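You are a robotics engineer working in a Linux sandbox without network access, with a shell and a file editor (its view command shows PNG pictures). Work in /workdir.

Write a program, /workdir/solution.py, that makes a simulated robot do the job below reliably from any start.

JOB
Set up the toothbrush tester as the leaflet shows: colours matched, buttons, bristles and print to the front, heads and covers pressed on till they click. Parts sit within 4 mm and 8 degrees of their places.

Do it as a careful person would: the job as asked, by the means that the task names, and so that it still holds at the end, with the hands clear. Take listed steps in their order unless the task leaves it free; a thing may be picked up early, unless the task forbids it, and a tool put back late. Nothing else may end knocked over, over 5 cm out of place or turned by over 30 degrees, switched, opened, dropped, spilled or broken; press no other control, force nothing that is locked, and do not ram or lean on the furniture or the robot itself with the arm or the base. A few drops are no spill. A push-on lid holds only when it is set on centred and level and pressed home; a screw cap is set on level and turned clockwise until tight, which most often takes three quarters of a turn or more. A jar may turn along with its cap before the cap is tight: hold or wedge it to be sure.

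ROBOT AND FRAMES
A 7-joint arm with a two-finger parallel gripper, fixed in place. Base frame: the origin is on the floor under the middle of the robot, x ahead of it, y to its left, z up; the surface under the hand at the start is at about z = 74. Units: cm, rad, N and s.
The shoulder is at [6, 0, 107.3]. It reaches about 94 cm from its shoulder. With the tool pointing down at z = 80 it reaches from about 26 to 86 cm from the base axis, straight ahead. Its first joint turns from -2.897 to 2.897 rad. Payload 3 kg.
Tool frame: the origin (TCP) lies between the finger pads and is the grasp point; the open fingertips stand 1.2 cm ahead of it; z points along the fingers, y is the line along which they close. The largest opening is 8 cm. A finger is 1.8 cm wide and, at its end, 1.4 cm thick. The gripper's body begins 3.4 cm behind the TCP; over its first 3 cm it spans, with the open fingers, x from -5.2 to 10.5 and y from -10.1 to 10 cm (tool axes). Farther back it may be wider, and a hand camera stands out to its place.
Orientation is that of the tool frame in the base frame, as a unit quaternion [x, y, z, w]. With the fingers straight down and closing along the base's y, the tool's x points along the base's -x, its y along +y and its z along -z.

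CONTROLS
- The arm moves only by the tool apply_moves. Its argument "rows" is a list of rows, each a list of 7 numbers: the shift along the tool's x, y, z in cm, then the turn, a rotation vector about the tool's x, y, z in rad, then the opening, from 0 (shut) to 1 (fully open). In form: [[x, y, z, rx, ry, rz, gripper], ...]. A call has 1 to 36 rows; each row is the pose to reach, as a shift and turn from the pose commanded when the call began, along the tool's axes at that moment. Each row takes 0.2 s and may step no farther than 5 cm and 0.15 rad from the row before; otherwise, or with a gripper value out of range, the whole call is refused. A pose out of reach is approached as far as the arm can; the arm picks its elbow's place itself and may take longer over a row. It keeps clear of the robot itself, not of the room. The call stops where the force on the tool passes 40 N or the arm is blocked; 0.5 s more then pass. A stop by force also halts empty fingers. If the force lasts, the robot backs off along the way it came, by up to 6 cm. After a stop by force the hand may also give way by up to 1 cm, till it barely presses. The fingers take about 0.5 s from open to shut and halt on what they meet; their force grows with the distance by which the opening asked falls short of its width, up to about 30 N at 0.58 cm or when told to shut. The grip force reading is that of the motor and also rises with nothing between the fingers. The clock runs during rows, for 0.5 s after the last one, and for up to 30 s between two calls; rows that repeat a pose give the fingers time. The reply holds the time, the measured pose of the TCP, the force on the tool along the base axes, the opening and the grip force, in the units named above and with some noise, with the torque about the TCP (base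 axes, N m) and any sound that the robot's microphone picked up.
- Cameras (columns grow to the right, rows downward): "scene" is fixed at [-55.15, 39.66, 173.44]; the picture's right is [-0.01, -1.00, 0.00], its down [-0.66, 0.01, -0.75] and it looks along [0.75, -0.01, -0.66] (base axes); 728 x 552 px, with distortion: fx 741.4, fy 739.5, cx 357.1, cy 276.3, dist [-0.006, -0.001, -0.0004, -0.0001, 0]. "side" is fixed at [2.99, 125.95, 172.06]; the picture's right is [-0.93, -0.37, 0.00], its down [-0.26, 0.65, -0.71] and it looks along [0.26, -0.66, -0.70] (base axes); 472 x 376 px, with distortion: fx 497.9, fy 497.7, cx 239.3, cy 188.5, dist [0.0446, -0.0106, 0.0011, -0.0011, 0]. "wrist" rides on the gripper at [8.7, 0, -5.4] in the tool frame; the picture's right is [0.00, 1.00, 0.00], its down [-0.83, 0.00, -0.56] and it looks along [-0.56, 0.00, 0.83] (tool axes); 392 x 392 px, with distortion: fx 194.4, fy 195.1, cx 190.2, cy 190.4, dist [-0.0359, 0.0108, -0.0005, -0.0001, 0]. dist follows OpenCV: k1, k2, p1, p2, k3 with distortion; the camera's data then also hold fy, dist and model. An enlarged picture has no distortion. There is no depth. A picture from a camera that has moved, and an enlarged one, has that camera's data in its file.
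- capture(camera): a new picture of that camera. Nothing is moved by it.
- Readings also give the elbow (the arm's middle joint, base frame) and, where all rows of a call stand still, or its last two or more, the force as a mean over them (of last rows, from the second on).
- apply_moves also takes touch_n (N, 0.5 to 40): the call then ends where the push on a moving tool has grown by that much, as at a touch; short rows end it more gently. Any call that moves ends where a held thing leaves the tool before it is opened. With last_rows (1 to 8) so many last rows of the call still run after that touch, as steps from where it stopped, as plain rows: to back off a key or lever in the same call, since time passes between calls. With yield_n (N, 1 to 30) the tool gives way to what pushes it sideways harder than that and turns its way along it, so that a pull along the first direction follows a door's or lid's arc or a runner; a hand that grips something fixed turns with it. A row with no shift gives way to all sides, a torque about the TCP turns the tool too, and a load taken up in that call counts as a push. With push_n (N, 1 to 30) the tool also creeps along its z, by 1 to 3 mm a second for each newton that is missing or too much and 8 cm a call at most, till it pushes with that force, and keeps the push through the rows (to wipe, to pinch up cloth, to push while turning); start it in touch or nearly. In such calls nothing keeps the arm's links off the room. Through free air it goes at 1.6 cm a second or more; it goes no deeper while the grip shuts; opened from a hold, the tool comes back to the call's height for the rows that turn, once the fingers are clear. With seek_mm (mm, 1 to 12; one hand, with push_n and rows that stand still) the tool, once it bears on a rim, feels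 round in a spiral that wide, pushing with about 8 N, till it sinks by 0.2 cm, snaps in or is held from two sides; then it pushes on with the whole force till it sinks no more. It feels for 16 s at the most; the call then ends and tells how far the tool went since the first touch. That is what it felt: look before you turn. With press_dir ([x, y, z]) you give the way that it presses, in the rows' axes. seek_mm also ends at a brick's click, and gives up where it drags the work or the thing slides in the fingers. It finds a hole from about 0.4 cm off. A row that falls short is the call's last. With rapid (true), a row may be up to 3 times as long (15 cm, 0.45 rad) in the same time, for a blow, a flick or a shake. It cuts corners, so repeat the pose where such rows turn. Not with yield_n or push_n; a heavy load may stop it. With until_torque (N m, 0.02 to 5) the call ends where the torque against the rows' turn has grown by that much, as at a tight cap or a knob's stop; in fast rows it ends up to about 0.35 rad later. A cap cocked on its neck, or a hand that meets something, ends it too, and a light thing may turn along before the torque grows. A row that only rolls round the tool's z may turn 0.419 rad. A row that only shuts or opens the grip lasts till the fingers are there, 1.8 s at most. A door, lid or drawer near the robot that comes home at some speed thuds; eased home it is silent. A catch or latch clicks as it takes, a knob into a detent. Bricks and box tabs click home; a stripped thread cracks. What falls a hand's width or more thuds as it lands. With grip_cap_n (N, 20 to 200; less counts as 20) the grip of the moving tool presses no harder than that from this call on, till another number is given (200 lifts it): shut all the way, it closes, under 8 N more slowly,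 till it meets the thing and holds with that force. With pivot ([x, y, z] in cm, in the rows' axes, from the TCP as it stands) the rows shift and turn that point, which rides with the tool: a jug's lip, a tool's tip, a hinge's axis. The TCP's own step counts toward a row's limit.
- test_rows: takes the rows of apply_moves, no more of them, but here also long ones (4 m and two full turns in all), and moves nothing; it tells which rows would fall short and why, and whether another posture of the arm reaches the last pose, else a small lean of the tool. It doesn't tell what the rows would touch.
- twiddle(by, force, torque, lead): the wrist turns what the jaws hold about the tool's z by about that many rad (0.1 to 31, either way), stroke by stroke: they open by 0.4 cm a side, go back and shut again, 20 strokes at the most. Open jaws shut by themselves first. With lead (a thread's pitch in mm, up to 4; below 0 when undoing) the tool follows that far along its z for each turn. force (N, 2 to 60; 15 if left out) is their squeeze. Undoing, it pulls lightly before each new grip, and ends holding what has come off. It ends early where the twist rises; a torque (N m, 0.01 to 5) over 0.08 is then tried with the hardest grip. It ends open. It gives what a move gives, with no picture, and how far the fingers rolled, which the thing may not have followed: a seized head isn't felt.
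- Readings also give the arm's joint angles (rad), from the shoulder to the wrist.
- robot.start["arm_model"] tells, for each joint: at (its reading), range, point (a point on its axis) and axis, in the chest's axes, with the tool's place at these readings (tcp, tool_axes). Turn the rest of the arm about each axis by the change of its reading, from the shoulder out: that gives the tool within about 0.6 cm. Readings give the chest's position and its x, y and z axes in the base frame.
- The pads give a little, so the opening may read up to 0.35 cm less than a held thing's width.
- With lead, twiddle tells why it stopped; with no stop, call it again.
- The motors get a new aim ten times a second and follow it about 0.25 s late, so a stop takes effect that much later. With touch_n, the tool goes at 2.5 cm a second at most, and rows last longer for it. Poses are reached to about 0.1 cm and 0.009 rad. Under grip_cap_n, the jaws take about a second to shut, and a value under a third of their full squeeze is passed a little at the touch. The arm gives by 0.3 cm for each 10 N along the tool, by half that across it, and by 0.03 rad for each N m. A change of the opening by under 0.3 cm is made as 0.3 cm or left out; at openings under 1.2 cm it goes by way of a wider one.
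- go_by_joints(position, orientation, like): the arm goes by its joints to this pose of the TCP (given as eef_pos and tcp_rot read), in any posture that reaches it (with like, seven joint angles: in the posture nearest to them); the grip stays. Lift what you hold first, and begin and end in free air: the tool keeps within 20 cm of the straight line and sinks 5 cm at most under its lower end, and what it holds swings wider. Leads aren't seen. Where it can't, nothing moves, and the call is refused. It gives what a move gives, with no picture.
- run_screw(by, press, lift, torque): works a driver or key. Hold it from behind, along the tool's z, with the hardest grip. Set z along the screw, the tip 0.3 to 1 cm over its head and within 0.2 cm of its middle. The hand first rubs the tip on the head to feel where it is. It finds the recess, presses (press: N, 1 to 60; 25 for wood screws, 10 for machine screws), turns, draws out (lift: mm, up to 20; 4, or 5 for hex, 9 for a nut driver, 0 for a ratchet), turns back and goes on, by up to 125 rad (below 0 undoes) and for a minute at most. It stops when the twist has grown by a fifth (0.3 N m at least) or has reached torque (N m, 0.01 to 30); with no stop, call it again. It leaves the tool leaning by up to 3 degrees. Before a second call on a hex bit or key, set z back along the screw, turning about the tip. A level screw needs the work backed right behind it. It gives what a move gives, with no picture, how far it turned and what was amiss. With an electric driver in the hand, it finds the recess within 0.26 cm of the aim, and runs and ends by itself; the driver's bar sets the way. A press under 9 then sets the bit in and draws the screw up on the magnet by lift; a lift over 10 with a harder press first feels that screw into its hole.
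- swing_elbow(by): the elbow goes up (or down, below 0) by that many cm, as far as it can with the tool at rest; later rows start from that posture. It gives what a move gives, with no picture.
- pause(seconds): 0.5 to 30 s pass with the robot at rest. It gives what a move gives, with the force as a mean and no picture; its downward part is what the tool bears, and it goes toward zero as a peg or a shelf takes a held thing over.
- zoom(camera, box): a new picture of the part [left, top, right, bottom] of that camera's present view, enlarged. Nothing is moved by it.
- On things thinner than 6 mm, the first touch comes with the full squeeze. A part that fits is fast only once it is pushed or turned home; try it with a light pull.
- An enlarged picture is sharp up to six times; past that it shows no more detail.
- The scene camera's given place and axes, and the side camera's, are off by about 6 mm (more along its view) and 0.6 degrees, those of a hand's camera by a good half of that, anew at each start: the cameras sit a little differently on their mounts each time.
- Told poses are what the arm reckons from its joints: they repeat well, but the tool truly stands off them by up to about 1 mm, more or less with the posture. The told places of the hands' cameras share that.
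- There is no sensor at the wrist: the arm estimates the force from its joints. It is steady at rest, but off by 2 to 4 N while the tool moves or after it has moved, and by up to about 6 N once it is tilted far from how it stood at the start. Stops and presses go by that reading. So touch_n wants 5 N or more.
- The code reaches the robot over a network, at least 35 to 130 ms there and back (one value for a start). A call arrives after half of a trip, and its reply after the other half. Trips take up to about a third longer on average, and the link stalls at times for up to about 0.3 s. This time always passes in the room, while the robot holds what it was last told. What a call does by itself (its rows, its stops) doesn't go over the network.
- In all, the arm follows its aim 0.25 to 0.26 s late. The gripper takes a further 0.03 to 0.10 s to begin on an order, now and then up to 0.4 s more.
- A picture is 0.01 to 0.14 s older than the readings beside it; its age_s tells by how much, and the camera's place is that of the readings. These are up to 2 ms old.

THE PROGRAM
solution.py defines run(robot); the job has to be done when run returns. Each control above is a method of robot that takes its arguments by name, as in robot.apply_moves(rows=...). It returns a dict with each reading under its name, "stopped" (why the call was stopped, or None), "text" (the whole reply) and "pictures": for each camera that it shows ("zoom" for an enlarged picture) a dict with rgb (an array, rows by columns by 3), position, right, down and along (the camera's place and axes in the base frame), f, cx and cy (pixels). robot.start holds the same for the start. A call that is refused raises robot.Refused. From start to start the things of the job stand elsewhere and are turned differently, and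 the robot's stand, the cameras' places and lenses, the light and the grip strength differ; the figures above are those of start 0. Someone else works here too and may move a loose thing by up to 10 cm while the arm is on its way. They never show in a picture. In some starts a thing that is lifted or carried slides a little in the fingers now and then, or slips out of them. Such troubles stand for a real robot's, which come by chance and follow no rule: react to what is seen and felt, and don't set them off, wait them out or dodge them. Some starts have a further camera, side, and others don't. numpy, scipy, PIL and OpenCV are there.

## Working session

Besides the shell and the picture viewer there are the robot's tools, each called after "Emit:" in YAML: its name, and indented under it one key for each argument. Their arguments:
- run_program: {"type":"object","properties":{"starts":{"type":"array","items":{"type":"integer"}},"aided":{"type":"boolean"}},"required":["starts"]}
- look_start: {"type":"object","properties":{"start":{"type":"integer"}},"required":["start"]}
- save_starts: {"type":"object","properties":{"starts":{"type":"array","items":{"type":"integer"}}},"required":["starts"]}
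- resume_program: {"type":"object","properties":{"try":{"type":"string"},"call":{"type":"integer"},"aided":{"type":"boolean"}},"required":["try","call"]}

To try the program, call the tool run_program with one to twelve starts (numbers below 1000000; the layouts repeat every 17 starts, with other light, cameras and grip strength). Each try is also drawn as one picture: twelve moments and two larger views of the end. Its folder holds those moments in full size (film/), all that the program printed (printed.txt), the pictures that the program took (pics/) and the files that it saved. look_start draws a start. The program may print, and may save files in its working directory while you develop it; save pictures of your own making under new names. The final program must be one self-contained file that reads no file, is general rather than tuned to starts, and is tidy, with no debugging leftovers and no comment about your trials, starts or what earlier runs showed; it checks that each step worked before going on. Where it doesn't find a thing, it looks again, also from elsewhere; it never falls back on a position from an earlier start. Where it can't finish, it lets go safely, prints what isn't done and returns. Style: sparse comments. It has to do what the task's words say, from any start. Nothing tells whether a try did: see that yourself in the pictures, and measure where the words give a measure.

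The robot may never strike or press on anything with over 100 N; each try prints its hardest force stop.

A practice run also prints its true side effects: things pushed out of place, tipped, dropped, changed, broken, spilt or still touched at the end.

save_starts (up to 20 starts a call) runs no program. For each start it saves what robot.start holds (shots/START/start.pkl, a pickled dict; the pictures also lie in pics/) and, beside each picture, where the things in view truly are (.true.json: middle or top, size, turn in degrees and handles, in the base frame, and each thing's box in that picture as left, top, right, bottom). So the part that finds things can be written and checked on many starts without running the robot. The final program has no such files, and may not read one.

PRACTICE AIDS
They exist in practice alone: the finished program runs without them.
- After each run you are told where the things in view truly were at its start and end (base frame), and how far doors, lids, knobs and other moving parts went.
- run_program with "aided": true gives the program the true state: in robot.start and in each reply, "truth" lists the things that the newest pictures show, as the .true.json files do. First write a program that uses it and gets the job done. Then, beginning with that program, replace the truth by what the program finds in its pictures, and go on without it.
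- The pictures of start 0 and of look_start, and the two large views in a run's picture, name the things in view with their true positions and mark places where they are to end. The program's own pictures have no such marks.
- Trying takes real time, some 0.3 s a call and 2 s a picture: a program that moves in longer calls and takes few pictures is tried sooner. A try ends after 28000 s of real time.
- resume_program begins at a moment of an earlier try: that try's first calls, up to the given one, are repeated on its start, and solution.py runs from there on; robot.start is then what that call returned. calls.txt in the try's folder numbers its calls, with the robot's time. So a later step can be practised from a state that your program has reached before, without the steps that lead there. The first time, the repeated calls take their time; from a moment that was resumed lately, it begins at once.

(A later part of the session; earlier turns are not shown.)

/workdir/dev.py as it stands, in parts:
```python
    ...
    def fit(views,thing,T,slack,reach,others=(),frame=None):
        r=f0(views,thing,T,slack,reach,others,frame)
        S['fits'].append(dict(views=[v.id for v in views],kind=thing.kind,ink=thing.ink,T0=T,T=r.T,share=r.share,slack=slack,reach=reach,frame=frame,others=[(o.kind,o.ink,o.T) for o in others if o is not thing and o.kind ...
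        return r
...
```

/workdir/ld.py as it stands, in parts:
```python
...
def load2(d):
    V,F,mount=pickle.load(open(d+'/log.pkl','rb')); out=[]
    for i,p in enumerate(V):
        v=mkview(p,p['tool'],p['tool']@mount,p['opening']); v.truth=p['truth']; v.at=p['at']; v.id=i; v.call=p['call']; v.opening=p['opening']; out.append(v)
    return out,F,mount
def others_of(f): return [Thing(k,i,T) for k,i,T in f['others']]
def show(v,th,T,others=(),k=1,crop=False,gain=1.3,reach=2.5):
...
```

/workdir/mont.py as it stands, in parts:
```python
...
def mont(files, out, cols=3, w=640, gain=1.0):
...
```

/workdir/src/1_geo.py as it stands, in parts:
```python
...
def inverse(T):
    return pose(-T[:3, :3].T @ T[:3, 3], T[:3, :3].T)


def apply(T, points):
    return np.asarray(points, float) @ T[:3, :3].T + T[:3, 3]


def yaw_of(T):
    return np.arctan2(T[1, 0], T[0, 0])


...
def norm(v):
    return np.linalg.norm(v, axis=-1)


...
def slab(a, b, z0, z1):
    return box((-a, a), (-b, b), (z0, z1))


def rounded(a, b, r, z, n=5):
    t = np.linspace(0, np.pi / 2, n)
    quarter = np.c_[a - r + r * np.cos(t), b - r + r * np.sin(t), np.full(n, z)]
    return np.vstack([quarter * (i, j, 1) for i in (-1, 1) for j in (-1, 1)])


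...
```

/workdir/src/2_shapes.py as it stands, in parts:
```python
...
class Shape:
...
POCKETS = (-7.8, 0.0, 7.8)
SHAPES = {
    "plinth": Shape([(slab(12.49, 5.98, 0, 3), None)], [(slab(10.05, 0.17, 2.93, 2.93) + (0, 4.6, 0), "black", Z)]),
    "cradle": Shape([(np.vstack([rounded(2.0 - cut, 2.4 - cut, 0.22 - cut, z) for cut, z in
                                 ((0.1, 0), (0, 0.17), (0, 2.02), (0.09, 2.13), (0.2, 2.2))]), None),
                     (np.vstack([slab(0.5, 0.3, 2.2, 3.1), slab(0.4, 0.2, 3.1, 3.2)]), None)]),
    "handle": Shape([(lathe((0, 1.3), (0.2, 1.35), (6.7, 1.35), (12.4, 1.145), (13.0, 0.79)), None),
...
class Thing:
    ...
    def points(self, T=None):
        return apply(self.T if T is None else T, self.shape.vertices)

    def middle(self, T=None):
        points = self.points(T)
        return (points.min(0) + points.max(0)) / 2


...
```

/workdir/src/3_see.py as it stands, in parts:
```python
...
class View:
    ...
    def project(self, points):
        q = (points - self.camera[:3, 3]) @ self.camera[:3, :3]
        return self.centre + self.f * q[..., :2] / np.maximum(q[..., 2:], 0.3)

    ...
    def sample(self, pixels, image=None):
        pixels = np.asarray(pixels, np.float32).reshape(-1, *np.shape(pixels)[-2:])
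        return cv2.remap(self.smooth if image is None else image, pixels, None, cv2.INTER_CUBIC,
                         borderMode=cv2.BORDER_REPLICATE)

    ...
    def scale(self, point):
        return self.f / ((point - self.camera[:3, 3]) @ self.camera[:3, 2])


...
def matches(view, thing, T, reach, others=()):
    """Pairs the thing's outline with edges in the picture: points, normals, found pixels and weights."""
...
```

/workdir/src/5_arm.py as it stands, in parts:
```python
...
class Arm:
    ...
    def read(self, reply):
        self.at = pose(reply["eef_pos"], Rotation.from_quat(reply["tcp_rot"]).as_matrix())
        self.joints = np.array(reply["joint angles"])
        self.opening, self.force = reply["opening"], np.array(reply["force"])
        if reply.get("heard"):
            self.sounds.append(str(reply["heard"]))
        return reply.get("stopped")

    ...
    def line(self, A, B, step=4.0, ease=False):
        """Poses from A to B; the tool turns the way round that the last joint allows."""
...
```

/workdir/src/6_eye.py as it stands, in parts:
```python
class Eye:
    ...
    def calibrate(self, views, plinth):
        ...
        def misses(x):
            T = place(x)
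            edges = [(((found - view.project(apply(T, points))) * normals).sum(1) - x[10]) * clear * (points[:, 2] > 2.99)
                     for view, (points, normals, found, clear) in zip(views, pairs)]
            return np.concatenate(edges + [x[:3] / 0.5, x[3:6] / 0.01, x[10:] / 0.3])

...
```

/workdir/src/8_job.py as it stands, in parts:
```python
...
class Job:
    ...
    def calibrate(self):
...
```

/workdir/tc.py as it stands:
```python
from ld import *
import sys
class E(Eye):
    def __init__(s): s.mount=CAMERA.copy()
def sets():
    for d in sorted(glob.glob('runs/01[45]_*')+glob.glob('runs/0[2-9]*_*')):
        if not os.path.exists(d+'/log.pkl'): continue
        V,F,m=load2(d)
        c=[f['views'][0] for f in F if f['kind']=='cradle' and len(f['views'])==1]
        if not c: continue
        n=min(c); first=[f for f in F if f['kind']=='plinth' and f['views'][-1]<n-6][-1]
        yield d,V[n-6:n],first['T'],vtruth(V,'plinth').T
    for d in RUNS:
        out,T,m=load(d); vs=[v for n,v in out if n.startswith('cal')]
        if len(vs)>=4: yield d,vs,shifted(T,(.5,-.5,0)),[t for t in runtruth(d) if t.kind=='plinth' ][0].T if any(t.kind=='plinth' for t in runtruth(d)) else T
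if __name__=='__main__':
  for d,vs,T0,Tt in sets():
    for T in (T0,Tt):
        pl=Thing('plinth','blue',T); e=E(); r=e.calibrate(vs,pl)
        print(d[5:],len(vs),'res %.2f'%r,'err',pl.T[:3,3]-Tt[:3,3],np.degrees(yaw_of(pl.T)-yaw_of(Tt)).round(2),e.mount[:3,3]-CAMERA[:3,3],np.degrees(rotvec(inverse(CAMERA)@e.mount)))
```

```bash
cd /workdir; cat > t.py <<'E'
from tc import *
for d,vs,T0,Tt in sets():
    if d[5:] not in ('015_start102','015_start106','010_start14'): continue
    pl=Thing('plinth','blue',T0); e=E(); r=e.calibrate(vs,pl); print(d)
    for v in vs:
        p,n,f,c=matches(v,pl,pl.T,4); m=((f-v.project(apply(pl.T,p)))*n).sum(1); top=p[:,2]>2.99; out=[]
        for name,sel in (('L',top&(p[:,0]<-12.48)),('R',top&(p[:,0]>12.48)),('F',top&(p[:,1]<-5.97)),('B',top&(p[:,1]>5.97)),('foot',p[:,2]<.01),('sF',abs(p[:,1]-4.43)<.01),('sB',abs(p[:,1]-4.77)<.01)):
            sel=sel&(c>.5)
            if sel.sum()>5:
                k=1 if name in 'LR' else 0; a=np.polyfit(p[sel,k]/abs(p[sel,k]).max(),m[sel],1); out.append(f'{name} {a[1]:5.2f}{a[0]:+.2f}')
            else: out.append(' '*(len(name)+11))
        print('  %.1f'%v.scale(pl.middle()),' | '.join(out))
E
python t.py
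```

```text
runs/015_start102
  12.7 L  0.47+0.04 | R  0.56-0.10 | F  0.41+0.11 | B  0.35-0.08 |                 | sF  0.02-0.08 | sB  0.30+0.09
  12.7 L  0.31+0.05 | R  0.61-0.11 | F  0.51+0.05 | B  0.35-0.13 |                 | sF  0.16+0.06 | sB -0.07+0.15
  12.5 L  0.25+0.22 | R  0.53-0.06 | F  0.33+0.13 | B  0.50+0.19 |                 | sF  0.01-0.16 | sB  0.19-0.00
  13.0 L -0.10+0.01 | R  0.24+0.15 |              | B  0.01+0.61 | foot -0.33-0.07 | sF  0.02-0.35 | sB  0.43+0.21
  12.3 L  0.75-0.17 | R  0.63-0.23 |              | B  0.59+0.01 | foot -0.90+1.02 | sF -0.58+0.11 | sB  0.66+0.27
  11.3 L  1.31-0.44 | R  0.27-0.10 |              | B  0.41+0.64 | foot -1.84-0.42 | sF -0.26-0.50 | sB  0.85+0.27
runs/015_start106
  12.2 L  0.16+0.17 | R  0.27-0.10 | F  0.38+0.07 | B  0.11+0.36 |                 | sF  0.28-0.13 | sB -0.54-0.03
  12.4 L  0.37+0.07 | R  0.29-0.17 | F  0.28+0.02 | B  0.21-0.06 |                 | sF  0.24+0.02 | sB -0.07+0.08
  11.9 L  0.27+0.22 | R  0.08-0.01 | F  0.36+0.13 | B  0.30-0.06 |                 | sF  0.35-0.04 | sB -0.13-0.16
  12.3 L -0.03+0.02 | R  0.67-0.01 |              | B  0.37+0.23 | foot -1.01+0.22 | sF -0.35-0.13 | sB  0.77-0.10
  12.3 L  0.43-0.13 | R  0.36-0.09 |              | B  0.47-0.05 | foot -1.07+0.50 | sF -0.40+0.15 | sB  0.37+0.25
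  11.0 L  0.72-0.17 | R  0.32-0.04 |              | B  0.48-0.00 | foot -1.86-0.03 | sF -0.22-0.08 | sB  0.79-0.04
runs/010_start14
  12.2 L  0.44+0.04 | R -0.10-0.13 | F  0.20+0.05 | B  0.23+0.02 |                 | sF  0.08-0.07 | sB -0.07+0.28
  12.4 L  0.16+0.11 | R  0.28+0.27 | F  0.24-0.05 | B  0.13-0.03 |                 | sF  0.27+0.06 | sB -0.17+0.23
  11.9 L -0.05+0.09 | R  0.26-0.09 | F  0.13+0.05 | B  0.30+0.03 |                 | sF  0.28-0.14 | sB  0.11-0.05
  12.3 L  0.15-0.08 | R  0.14+0.06 |              | B -0.06+0.13 | foot -0.45+0.39 | sF -0.03-0.11 | sB  0.41-0.13
  11.0 L  0.26-0.04 | R  0.37+0.08 |              | B  0.21+0.05 | foot -1.96-0.16 | sF -0.15+0.12 | sB  0.63-0.16
  12.2 L  0.11-0.06 | R  0.45+0.15 |              | B  0.30-0.01 | foot -0.85+0.95 | sF -0.34+0.19 | sB  0.44+0.23
```

```bash
cd /workdir; cat > t.py <<'E'
from tc import *
ims=[]
for d,vs,T0,Tt in sets():
    if d[5:] not in ('015_start103','015_start106','015_start104'): continue
    pl=Thing('plinth','blue',T0); e=E(); r=e.calibrate(vs,pl); v=vs[-1]
    u=np.linspace(-13.5,13.5,1350); z=np.linspace(4,-1,250)
    P=np.stack(np.broadcast_arrays(u[None],-6.0,z[:,None]),-1)
    im=np.clip(v.sample(v.project(apply(pl.T,P)),v.rgb)[...,::-1]*1.7,0,255).astype(np.uint8).copy()
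    for zz in (0,3): cv2.line(im,(0,int((4-zz)*50)),(120,int((4-zz)*50)),(0,255,255))
    for uu in range(-13,14): cv2.line(im,(int((uu+13.5)*50),0),(int((uu+13.5)*50),8),(0,0,255))
    ims.append(im)
cv2.imwrite('v/a.png',np.vstack(ims))
E
python t.py
```

```text
(no output)
```

View /workdir/v/a.png

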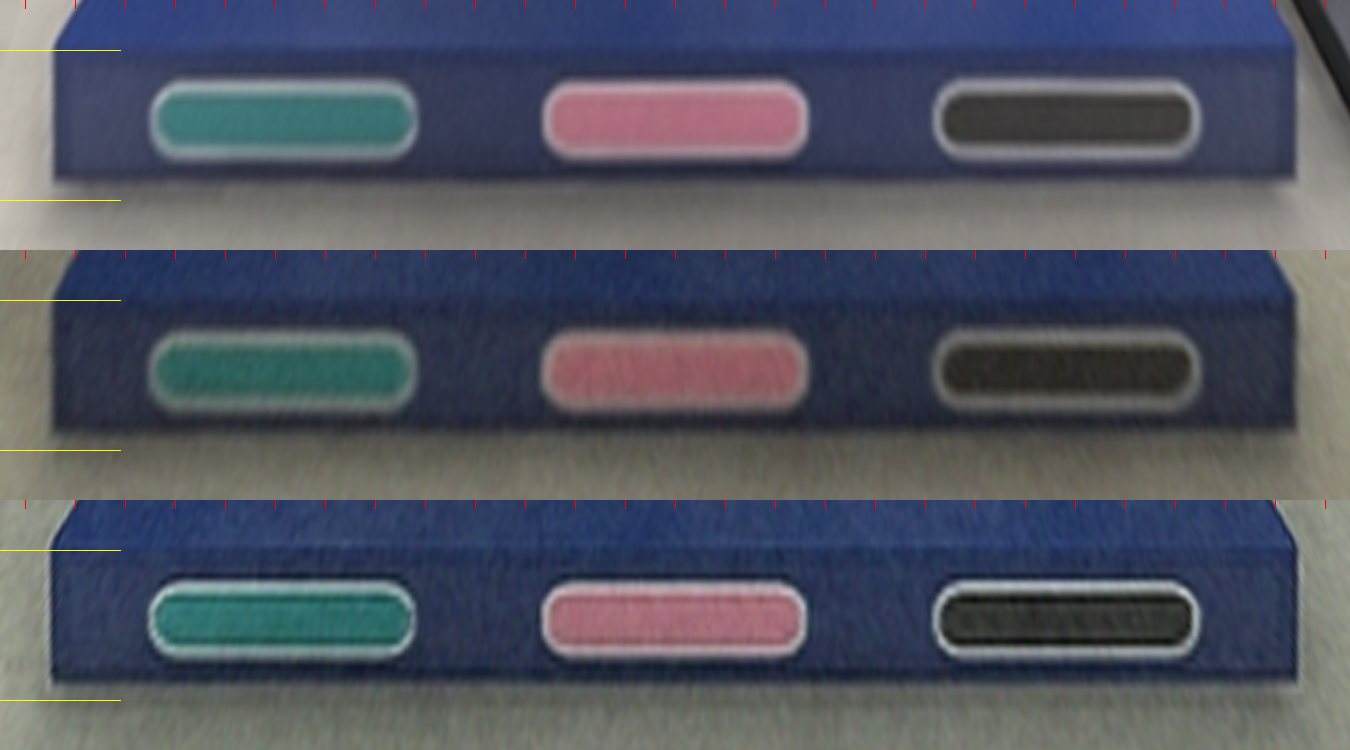

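```bash
cd /workdir; python - <<'E'
s=open('src/2_shapes.py').read()
s=s.replace('''    "plinth": Shape([(slab(12.49, 5.98, 0, 3), None)], [(slab(10.05, 0.17, 2.93, 2.93) + (0, 4.6, 0), "black", Z)]),''',
'''    "plinth": Shape([(slab(12.49, 5.98, 0.3, 3), None)],
                    [(slab(10.05, 0.17, 2.93, 2.93) + (0, 4.6, 0), "black", Z)]
                    + [(rounded(2.64, 0.76, 0.7, -6)[:, [0, 2, 1]] + (u, 0, 1.64), "white", -Y) for u in POCKETS]),''')
open('src/2_shapes.py','w').write(s)
s=open('src/6_eye.py').read()
s=s.replace(" * clear * (points[:, 2] > 2.99)\n"," * clear\n")
open('src/6_eye.py','w').write(s)
s=open('tc.py').read()
s=s.replace("yield d,V[n-6:n],","yield d,V[n-6:n]+(V[n-11:n-6] if WIDE else []),").replace("if n.startswith('cal')]","if n=='cal' or (WIDE and n=='survey')]").replace("import sys","import sys; WIDE=len(sys.argv)>1").replace("for T in (T0,Tt):","for T in (T0,):")
open('tc.py','w').write(s)
E
python tc.py; python tc.py w
```

```text
014_start0 6 res 0.15 err [-0.051 -0.071 -0.044] -0.24 [ 0.438 -0.099  0.114] [-0.254  0.044  0.343]
015_start102 6 res 0.19 err [-0.07   0.084 -0.057] 0.53 [-0.504  0.134  0.197] [ 0.121  0.158 -0.514]
015_start103 6 res 0.14 err [ 0.    -0.023 -0.066] -0.33 [-0.135 -0.186  0.345] [0.313 0.14  0.158]
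015_start104 6 res 0.18 err [ 0.085  0.004 -0.015] -0.32 [ 0.199  0.296 -0.719] [ 0.228 -0.372  0.185]
015_start105 6 res 0.13 err [-0.022  0.001 -0.014] -0.14 [ 0.421  0.28  -0.748] [ 0.343 -0.114  0.496]
015_start106 6 res 0.17 err [0.052 0.02  0.017] -0.5 [ 0.216  0.267 -0.776] [ 0.189 -0.672  0.046]
015_start107 6 res 0.15 err [ 0.001  0.052 -0.06 ] -0.29 [ 0.102  0.193 -0.451] [-0.042  0.353  0.717]
009_start8 6 res 0.16 err [-0.079  0.053 -0.101] -0.4 [-0.096  0.137 -0.082] [ 0.387 -0.01  -0.071]
010_start1 6 res 0.14 err [-0.091  0.037 -0.057] -0.29 [-0.197  0.377  0.197] [-0.058 -0.316  0.158]
010_start3 6 res 0.20 err [-0.052 -0.082 -0.094] -0.31 [ 0.37  -0.079  0.074] [-0.137 -0.036  0.355]
010_start6 6 res 0.15 err [ 0.066  0.03  -0.09 ] -0.37 [ 0.399  0.049 -0.167] [ 0.169 -0.085  0.311]
010_start9 6 res 0.15 err [ 0.037  0.062 -0.067] -0.17 [ 0.224  0.091 -0.309] [0.427 0.236 0.116]
010_start11 6 res 0.15 err [-0.037 -0.026 -0.022] -0.04 [ 0.096  0.038 -0.174] [-0.13  -0.109  0.232]
010_start12 6 res 0.20 err [-0.057 -0.041 -0.118] -0.34 [0.067 0.188 0.053] [ 0.121 -0.13   0.072]
010_start13 6 res 0.18 err [-0.057 -0.085 -0.206] -0.32 [-0.351 -0.099  0.678] [-0.082  0.319  0.342]
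010_start14 6 res 0.14 err [-0.052 -0.015 -0.029] -0.37 [ 0.324 -0.09  -0.698] [0.387 0.084 0.411]
014_start0 11 res 0.19 err [-0.051 -0.074 -0.049] 0.05 [ 0.462 -0.147  0.137] [-0.309  0.171  0.089]
015_start102 11 res 0.23 err [-0.074  0.075 -0.067] 0.17 [-0.462  0.091  0.231] [ 0.024  0.17  -0.144]
015_start103 11 res 0.18 err [ 0.003 -0.027 -0.07 ] -0.06 [-0.112 -0.218  0.366] [ 0.261  0.24  -0.082]
015_start104 11 res 0.21 err [ 0.087  0.004 -0.016] 0.01 [ 0.224  0.214 -0.699] [ 0.174 -0.179 -0.091]
015_start105 11 res 0.15 err [-0.021 -0.001 -0.016] 0.01 [ 0.437  0.243 -0.737] [ 0.311 -0.027  0.374]
015_start106 11 res 0.22 err [0.053 0.015 0.008] -0.07 [ 0.249  0.15  -0.743] [ 0.12  -0.402 -0.307]
015_start107 11 res 0.17 err [-0.003  0.057 -0.056] 0.08 [ 0.139  0.144 -0.423] [-0.119  0.498  0.385]
009_start8 10 res 0.19 err [-0.077  0.051 -0.097] 0.07 [-0.101  0.073 -0.087] [ 0.395  0.181 -0.487]
010_start1 10 res 0.17 err [-0.091  0.036 -0.056] 0.03 [-0.19   0.33   0.199] [-0.069 -0.18  -0.125]
010_start3 10 res 0.23 err [-0.051 -0.082 -0.093] -0.01 [ 0.368 -0.143  0.073] [-0.135  0.124  0.102]
010_start6 10 res 0.17 err [ 0.069  0.028 -0.087] 0.01 [ 0.401 -0.009 -0.168] [ 0.163  0.073 -0.024]
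010_start9 10 res 0.17 err [ 0.035  0.061 -0.066] 0.07 [ 0.222  0.053 -0.307] [ 0.428  0.339 -0.092]
010_start11 10 res 0.18 err [-0.036 -0.025 -0.022] 0.03 [ 0.095 -0.013 -0.174] [-0.129 -0.007  0.187]
010_start12 10 res 0.22 err [-0.056 -0.042 -0.116] -0.05 [0.07  0.122 0.054] [ 0.113  0.032 -0.17 ]
010_start13 10 res 0.21 err [-0.057 -0.086 -0.204] 0.03 [-0.352 -0.16   0.681] [-0.083  0.486  0.036]
010_start14 10 res 0.17 err [-0.054 -0.016 -0.025] -0.01 [ 0.321 -0.164 -0.698] [0.389 0.27  0.112]
```

```bash
cd /workdir; cat > t.py <<'E'
import sys; sys.argv.append('w')
from tc import *
ims=[]
base=SHAPES['plinth']
withp=Shape(base.solids,list(base.marks)+[(slab(2.08,2.48,2.96,2.96)+(u,-1.2,0),'black',Z) for u in POCKETS])
for d,vs,T0,Tt in sets():
    if '015' not in d: continue
    pl=Thing('plinth','blue',T0); e=E(); r=e.calibrate(vs,pl); V,F,m=load2(d); T1=pl.T
    fs=[f for f in F if f['kind']=='plinth' and len(f['others'])>10][:2]
    for f in fs:
        v=V[f['views'][0]]; v.camera=v.tool@e.mount; out=[]
        pk=min(POCKETS,key=lambda u:norm((apply(T1,(u,-1.2,0))-v.tool[:3,3])[:2]))
        for sh in (base,withp):
            th=Thing('plinth','blue',T1,shape=sh)
            r=fit([v],th,T1,(.3,.3,.05,0,0,.01),.5,others_of(f))
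            c=(pk,-1.2,3); out.append(f"{apply(inverse(Tt),apply(r.T,c))-c} {np.degrees(yaw_of(r.T)-yaw_of(Tt)):5.2f} {r.share:.2f}")
        print(d[9:],v.id,' | '.join(out))
    ims.append(show(v,th,r.T,others_of(f),gain=1.7))
mont(ims,'v/a.png',3,392)
E
python t.py
```

```text
start102 15 [-0.309  0.057 -0.06 ]  0.11 0.90 | [-0.276  0.021 -0.014]  0.06 0.86
start102 17 [-0.268  0.015 -0.053]  0.77 0.69 | [-0.209 -0.046  0.028]  0.31 0.84
start103 16 [ 0.022  0.069 -0.094] -0.14 0.88 | [ 0.03  -0.034 -0.05 ]  0.06 0.85
start103 18 [ 0.051 -0.084  0.026]  0.10 0.99 | [ 0.036 -0.077  0.015]  0.09 0.94
start104 22 [0.069 0.085 0.023] -0.07 0.99 | [0.075 0.077 0.025] -0.05 0.97
start104 24 [0.034 0.075 0.056] -0.15 0.93 | [0.082 0.055 0.056] -0.06 0.86
start105 16 [ 0.018  0.124 -0.048] -0.03 0.88 | [0.049 0.044 0.015] -0.04 0.85
start105 18 [ 0.023 -0.039  0.052]  0.15 0.99 | [ 0.021 -0.038  0.051]  0.16 0.88
start106 15 [-0.009  0.147 -0.014] -0.11 0.89 | [0.017 0.054 0.042] -0.06 0.82
start106 17 [-0.035  0.022  0.076]  0.08 0.95 | [-0.043  0.023  0.071]  0.12 0.87
start107 15 [-0.035  0.146 -0.092]  0.03 0.89 | [-0.005  0.073 -0.02 ] -0.06 0.85
start107 17 [-0.005 -0.023 -0.016]  0.15 0.99 | [-0.006 -0.023 -0.015]  0.15 0.89
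```

View /workdir/v/a.png

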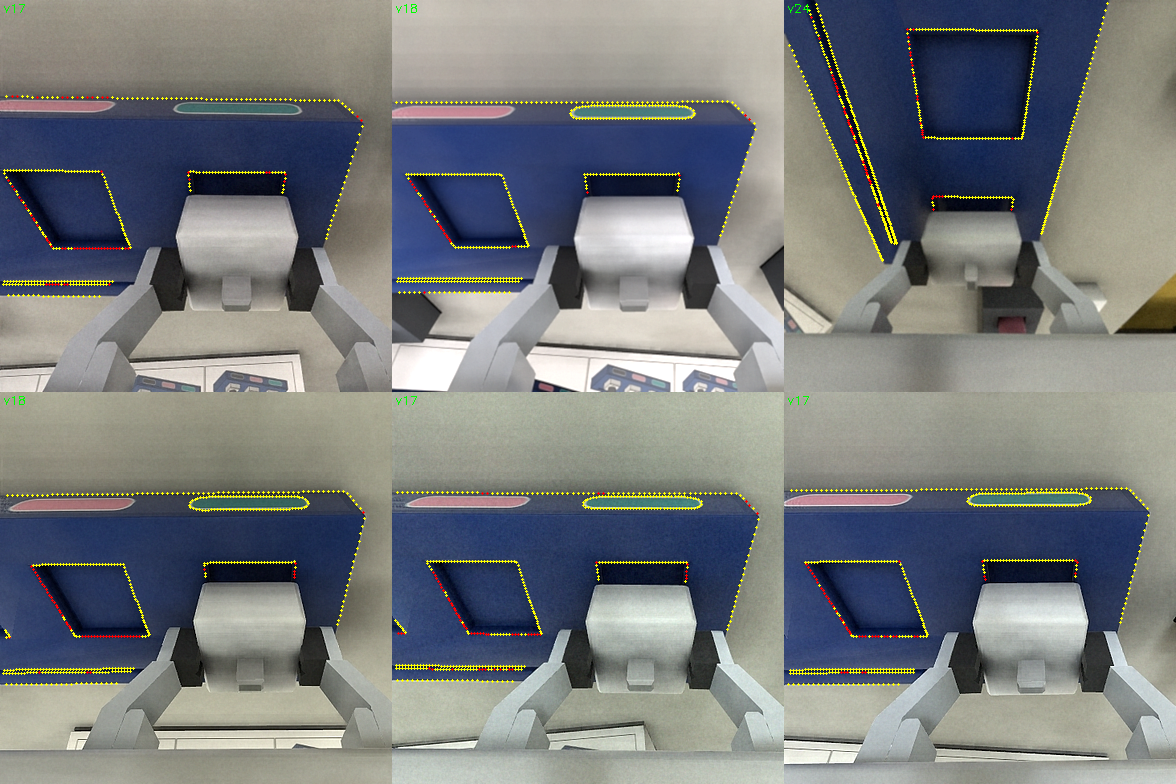

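```bash
cd /workdir; sed -i 's/                    \[(slab(10.05, 0.17, 2.93, 2.93) + (0, 4.6, 0), "black", Z)\]/&\n                    + [(slab(2.08, 2.48, 2.96, 2.96) + (u, -1.2, 0), "black", Z) for u in POCKETS]/' src/2_shapes.py; python tc.py w | cut -c1-70; awk '/TAKE teal head/{f=1} f' runs/015_start105/out.txt | sed 's/in row [0-9]*: the force on the tool changed.*alo/TOUCH/' | cut -c1-125 | awk '/TAKE pink head/{s=1} /TAKE teal cover/{s=0} /TAKE pink cover/{s=1} !s'
```

```text
014_start0 11 res 0.24 err [-0.047 -0.081 -0.045] 0.07 [ 0.449 -0.166 
015_start102 11 res 0.29 err [-0.07   0.069 -0.061] 0.21 [-0.457  0.03
015_start103 11 res 0.22 err [ 0.007 -0.033 -0.07 ] -0.04 [-0.122 -0.2
015_start104 11 res 0.26 err [ 0.091 -0.001 -0.015] 0.05 [ 0.208  0.17
015_start105 11 res 0.20 err [-0.015 -0.01  -0.018] 0.03 [ 0.427  0.23
015_start106 11 res 0.29 err [0.058 0.007 0.012] -0.02 [ 0.225  0.09  
015_start107 11 res 0.23 err [-0.     0.047 -0.043] 0.1 [ 0.145  0.136
009_start8 10 res 0.24 err [-0.077  0.04  -0.085] 0.13 [-0.104  0.056 
010_start1 10 res 0.23 err [-0.087  0.027 -0.045] 0.07 [-0.191  0.329 
010_start3 10 res 0.26 err [-0.046 -0.088 -0.084] 0.06 [ 0.363 -0.162 
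010_start6 10 res 0.23 err [ 0.075  0.017 -0.088] 0.04 [ 0.394  0.001 
010_start9 10 res 0.22 err [ 0.021  0.056 -0.059] 0.07 [ 0.234  0.056 
010_start11 10 res 0.24 err [-0.031 -0.03  -0.014] 0.08 [ 0.091 -0.067
010_start12 10 res 0.28 err [-0.047 -0.048 -0.105] 0.03 [0.073 0.083 0
010_start13 10 res 0.26 err [-0.052 -0.095 -0.185] 0.1 [-0.355 -0.183 
010_start14 10 res 0.22 err [-0.062 -0.022 -0.018] 0.05 [ 0.319 -0.203
TAKE teal head call 145 t 257.2
  sight teal head True err [ 0.04  0.11 -0.04] yaw -0.3 tilt 0.0/0 share 0.99 v55
  held True slip [ 0.09  0.03 -0.19] [-0.2  -0.19 -0.49] err [-0.06  0.05  0.12] yaw 0.0 tilt 0.5/1 share 1.00 v56
  grasp [0.  0.  4.9] yaw -90 lean 0.00 opening 0.84 share 1.00 v56
MOUNT teal head call 152 t 270.4
  held True slip [ 0.09  0.04 -0.19] [-0.34 -0.2  -0.85] err [-0.02  0.02  0.13] yaw 0.5 tilt 0.4/1 share 0.97 v57
  sight teal handle True err [0.01 0.08 0.01] yaw -0.3 tilt 0.0/0 share 0.91 v58
  held True slip [ 0.09  0.03 -0.19] [-0.32 -0.16 -0.54] err [-0.01 -0.02  0.12] yaw -0.3 tilt 0.1/0 share 0.98 v59
  sight teal handle True err [0.05 0.06 0.01] yaw -0.1 tilt 0.1/0 share 0.92 v60
   [160] {'touch_n': 11} z 96.82 F [-1.4, -1.5, 3.4] op 0.82 in row 20: the force on the tool changed by as much as was asked
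  short 0.60 F [-1.4 -1.5  3.4] 
   [165] {} z 96.31 F [0.1, -0.2, 12.4] op 0.84  snap
  sight teal head True err [-0.05  0.12  0.01] yaw 0.1 tilt 0.5/0 share 0.95 v61
TAKE teal cover call 217 t 373.7
  sight teal cover True err [-0.03  0.05  0.05] yaw 0.5 tilt 0.0/0 share 1.00 v76
  sight teal cover True err [-0.05  0.03  0.05] yaw 0.4 tilt 0.0/0 share 0.99 v77
  held True slip [ 0.05  0.04 -0.02] [-0.    0.07  0.01] err [-0.02  0.03  0.09] yaw -0.2 tilt 0.2/0 share 1.00 v78
  grasp [0.  0.  1.6] yaw -90 lean 0.00 opening 1.82 share 1.00 v78
MOUNT teal cover call 226 t 390.4
  held True slip [ 0.05  0.04 -0.02] [-0.02  0.24 -0.02] err [-0.03  0.08  0.07] yaw -0.2 tilt 0.3/1 share 0.97 v79
  sight teal head True err [0.03 0.06 0.  ] yaw 0.4 tilt 1.0/0 share 0.92 v80
  held True slip [ 0.07  0.04 -0.04] [ 0.01  0.26 -0.04] err [-0.05  0.07  0.1 ] yaw 0.3 tilt 0.3/1 share 1.00 v81
  sight teal head True err [0.01 0.04 0.  ] yaw 0.0 tilt 1.2/0 share 0.96 v82
  short 0.12 F [ 0.  -1.7 10.3] 
   [237] {} z 98.21 F [-1.3, -1.7, 20.9] op 1.82  snap
  sight teal cover True err [0.02 0.04 0.11] yaw -0.0 tilt 0.1/0 share 0.97 v83
```

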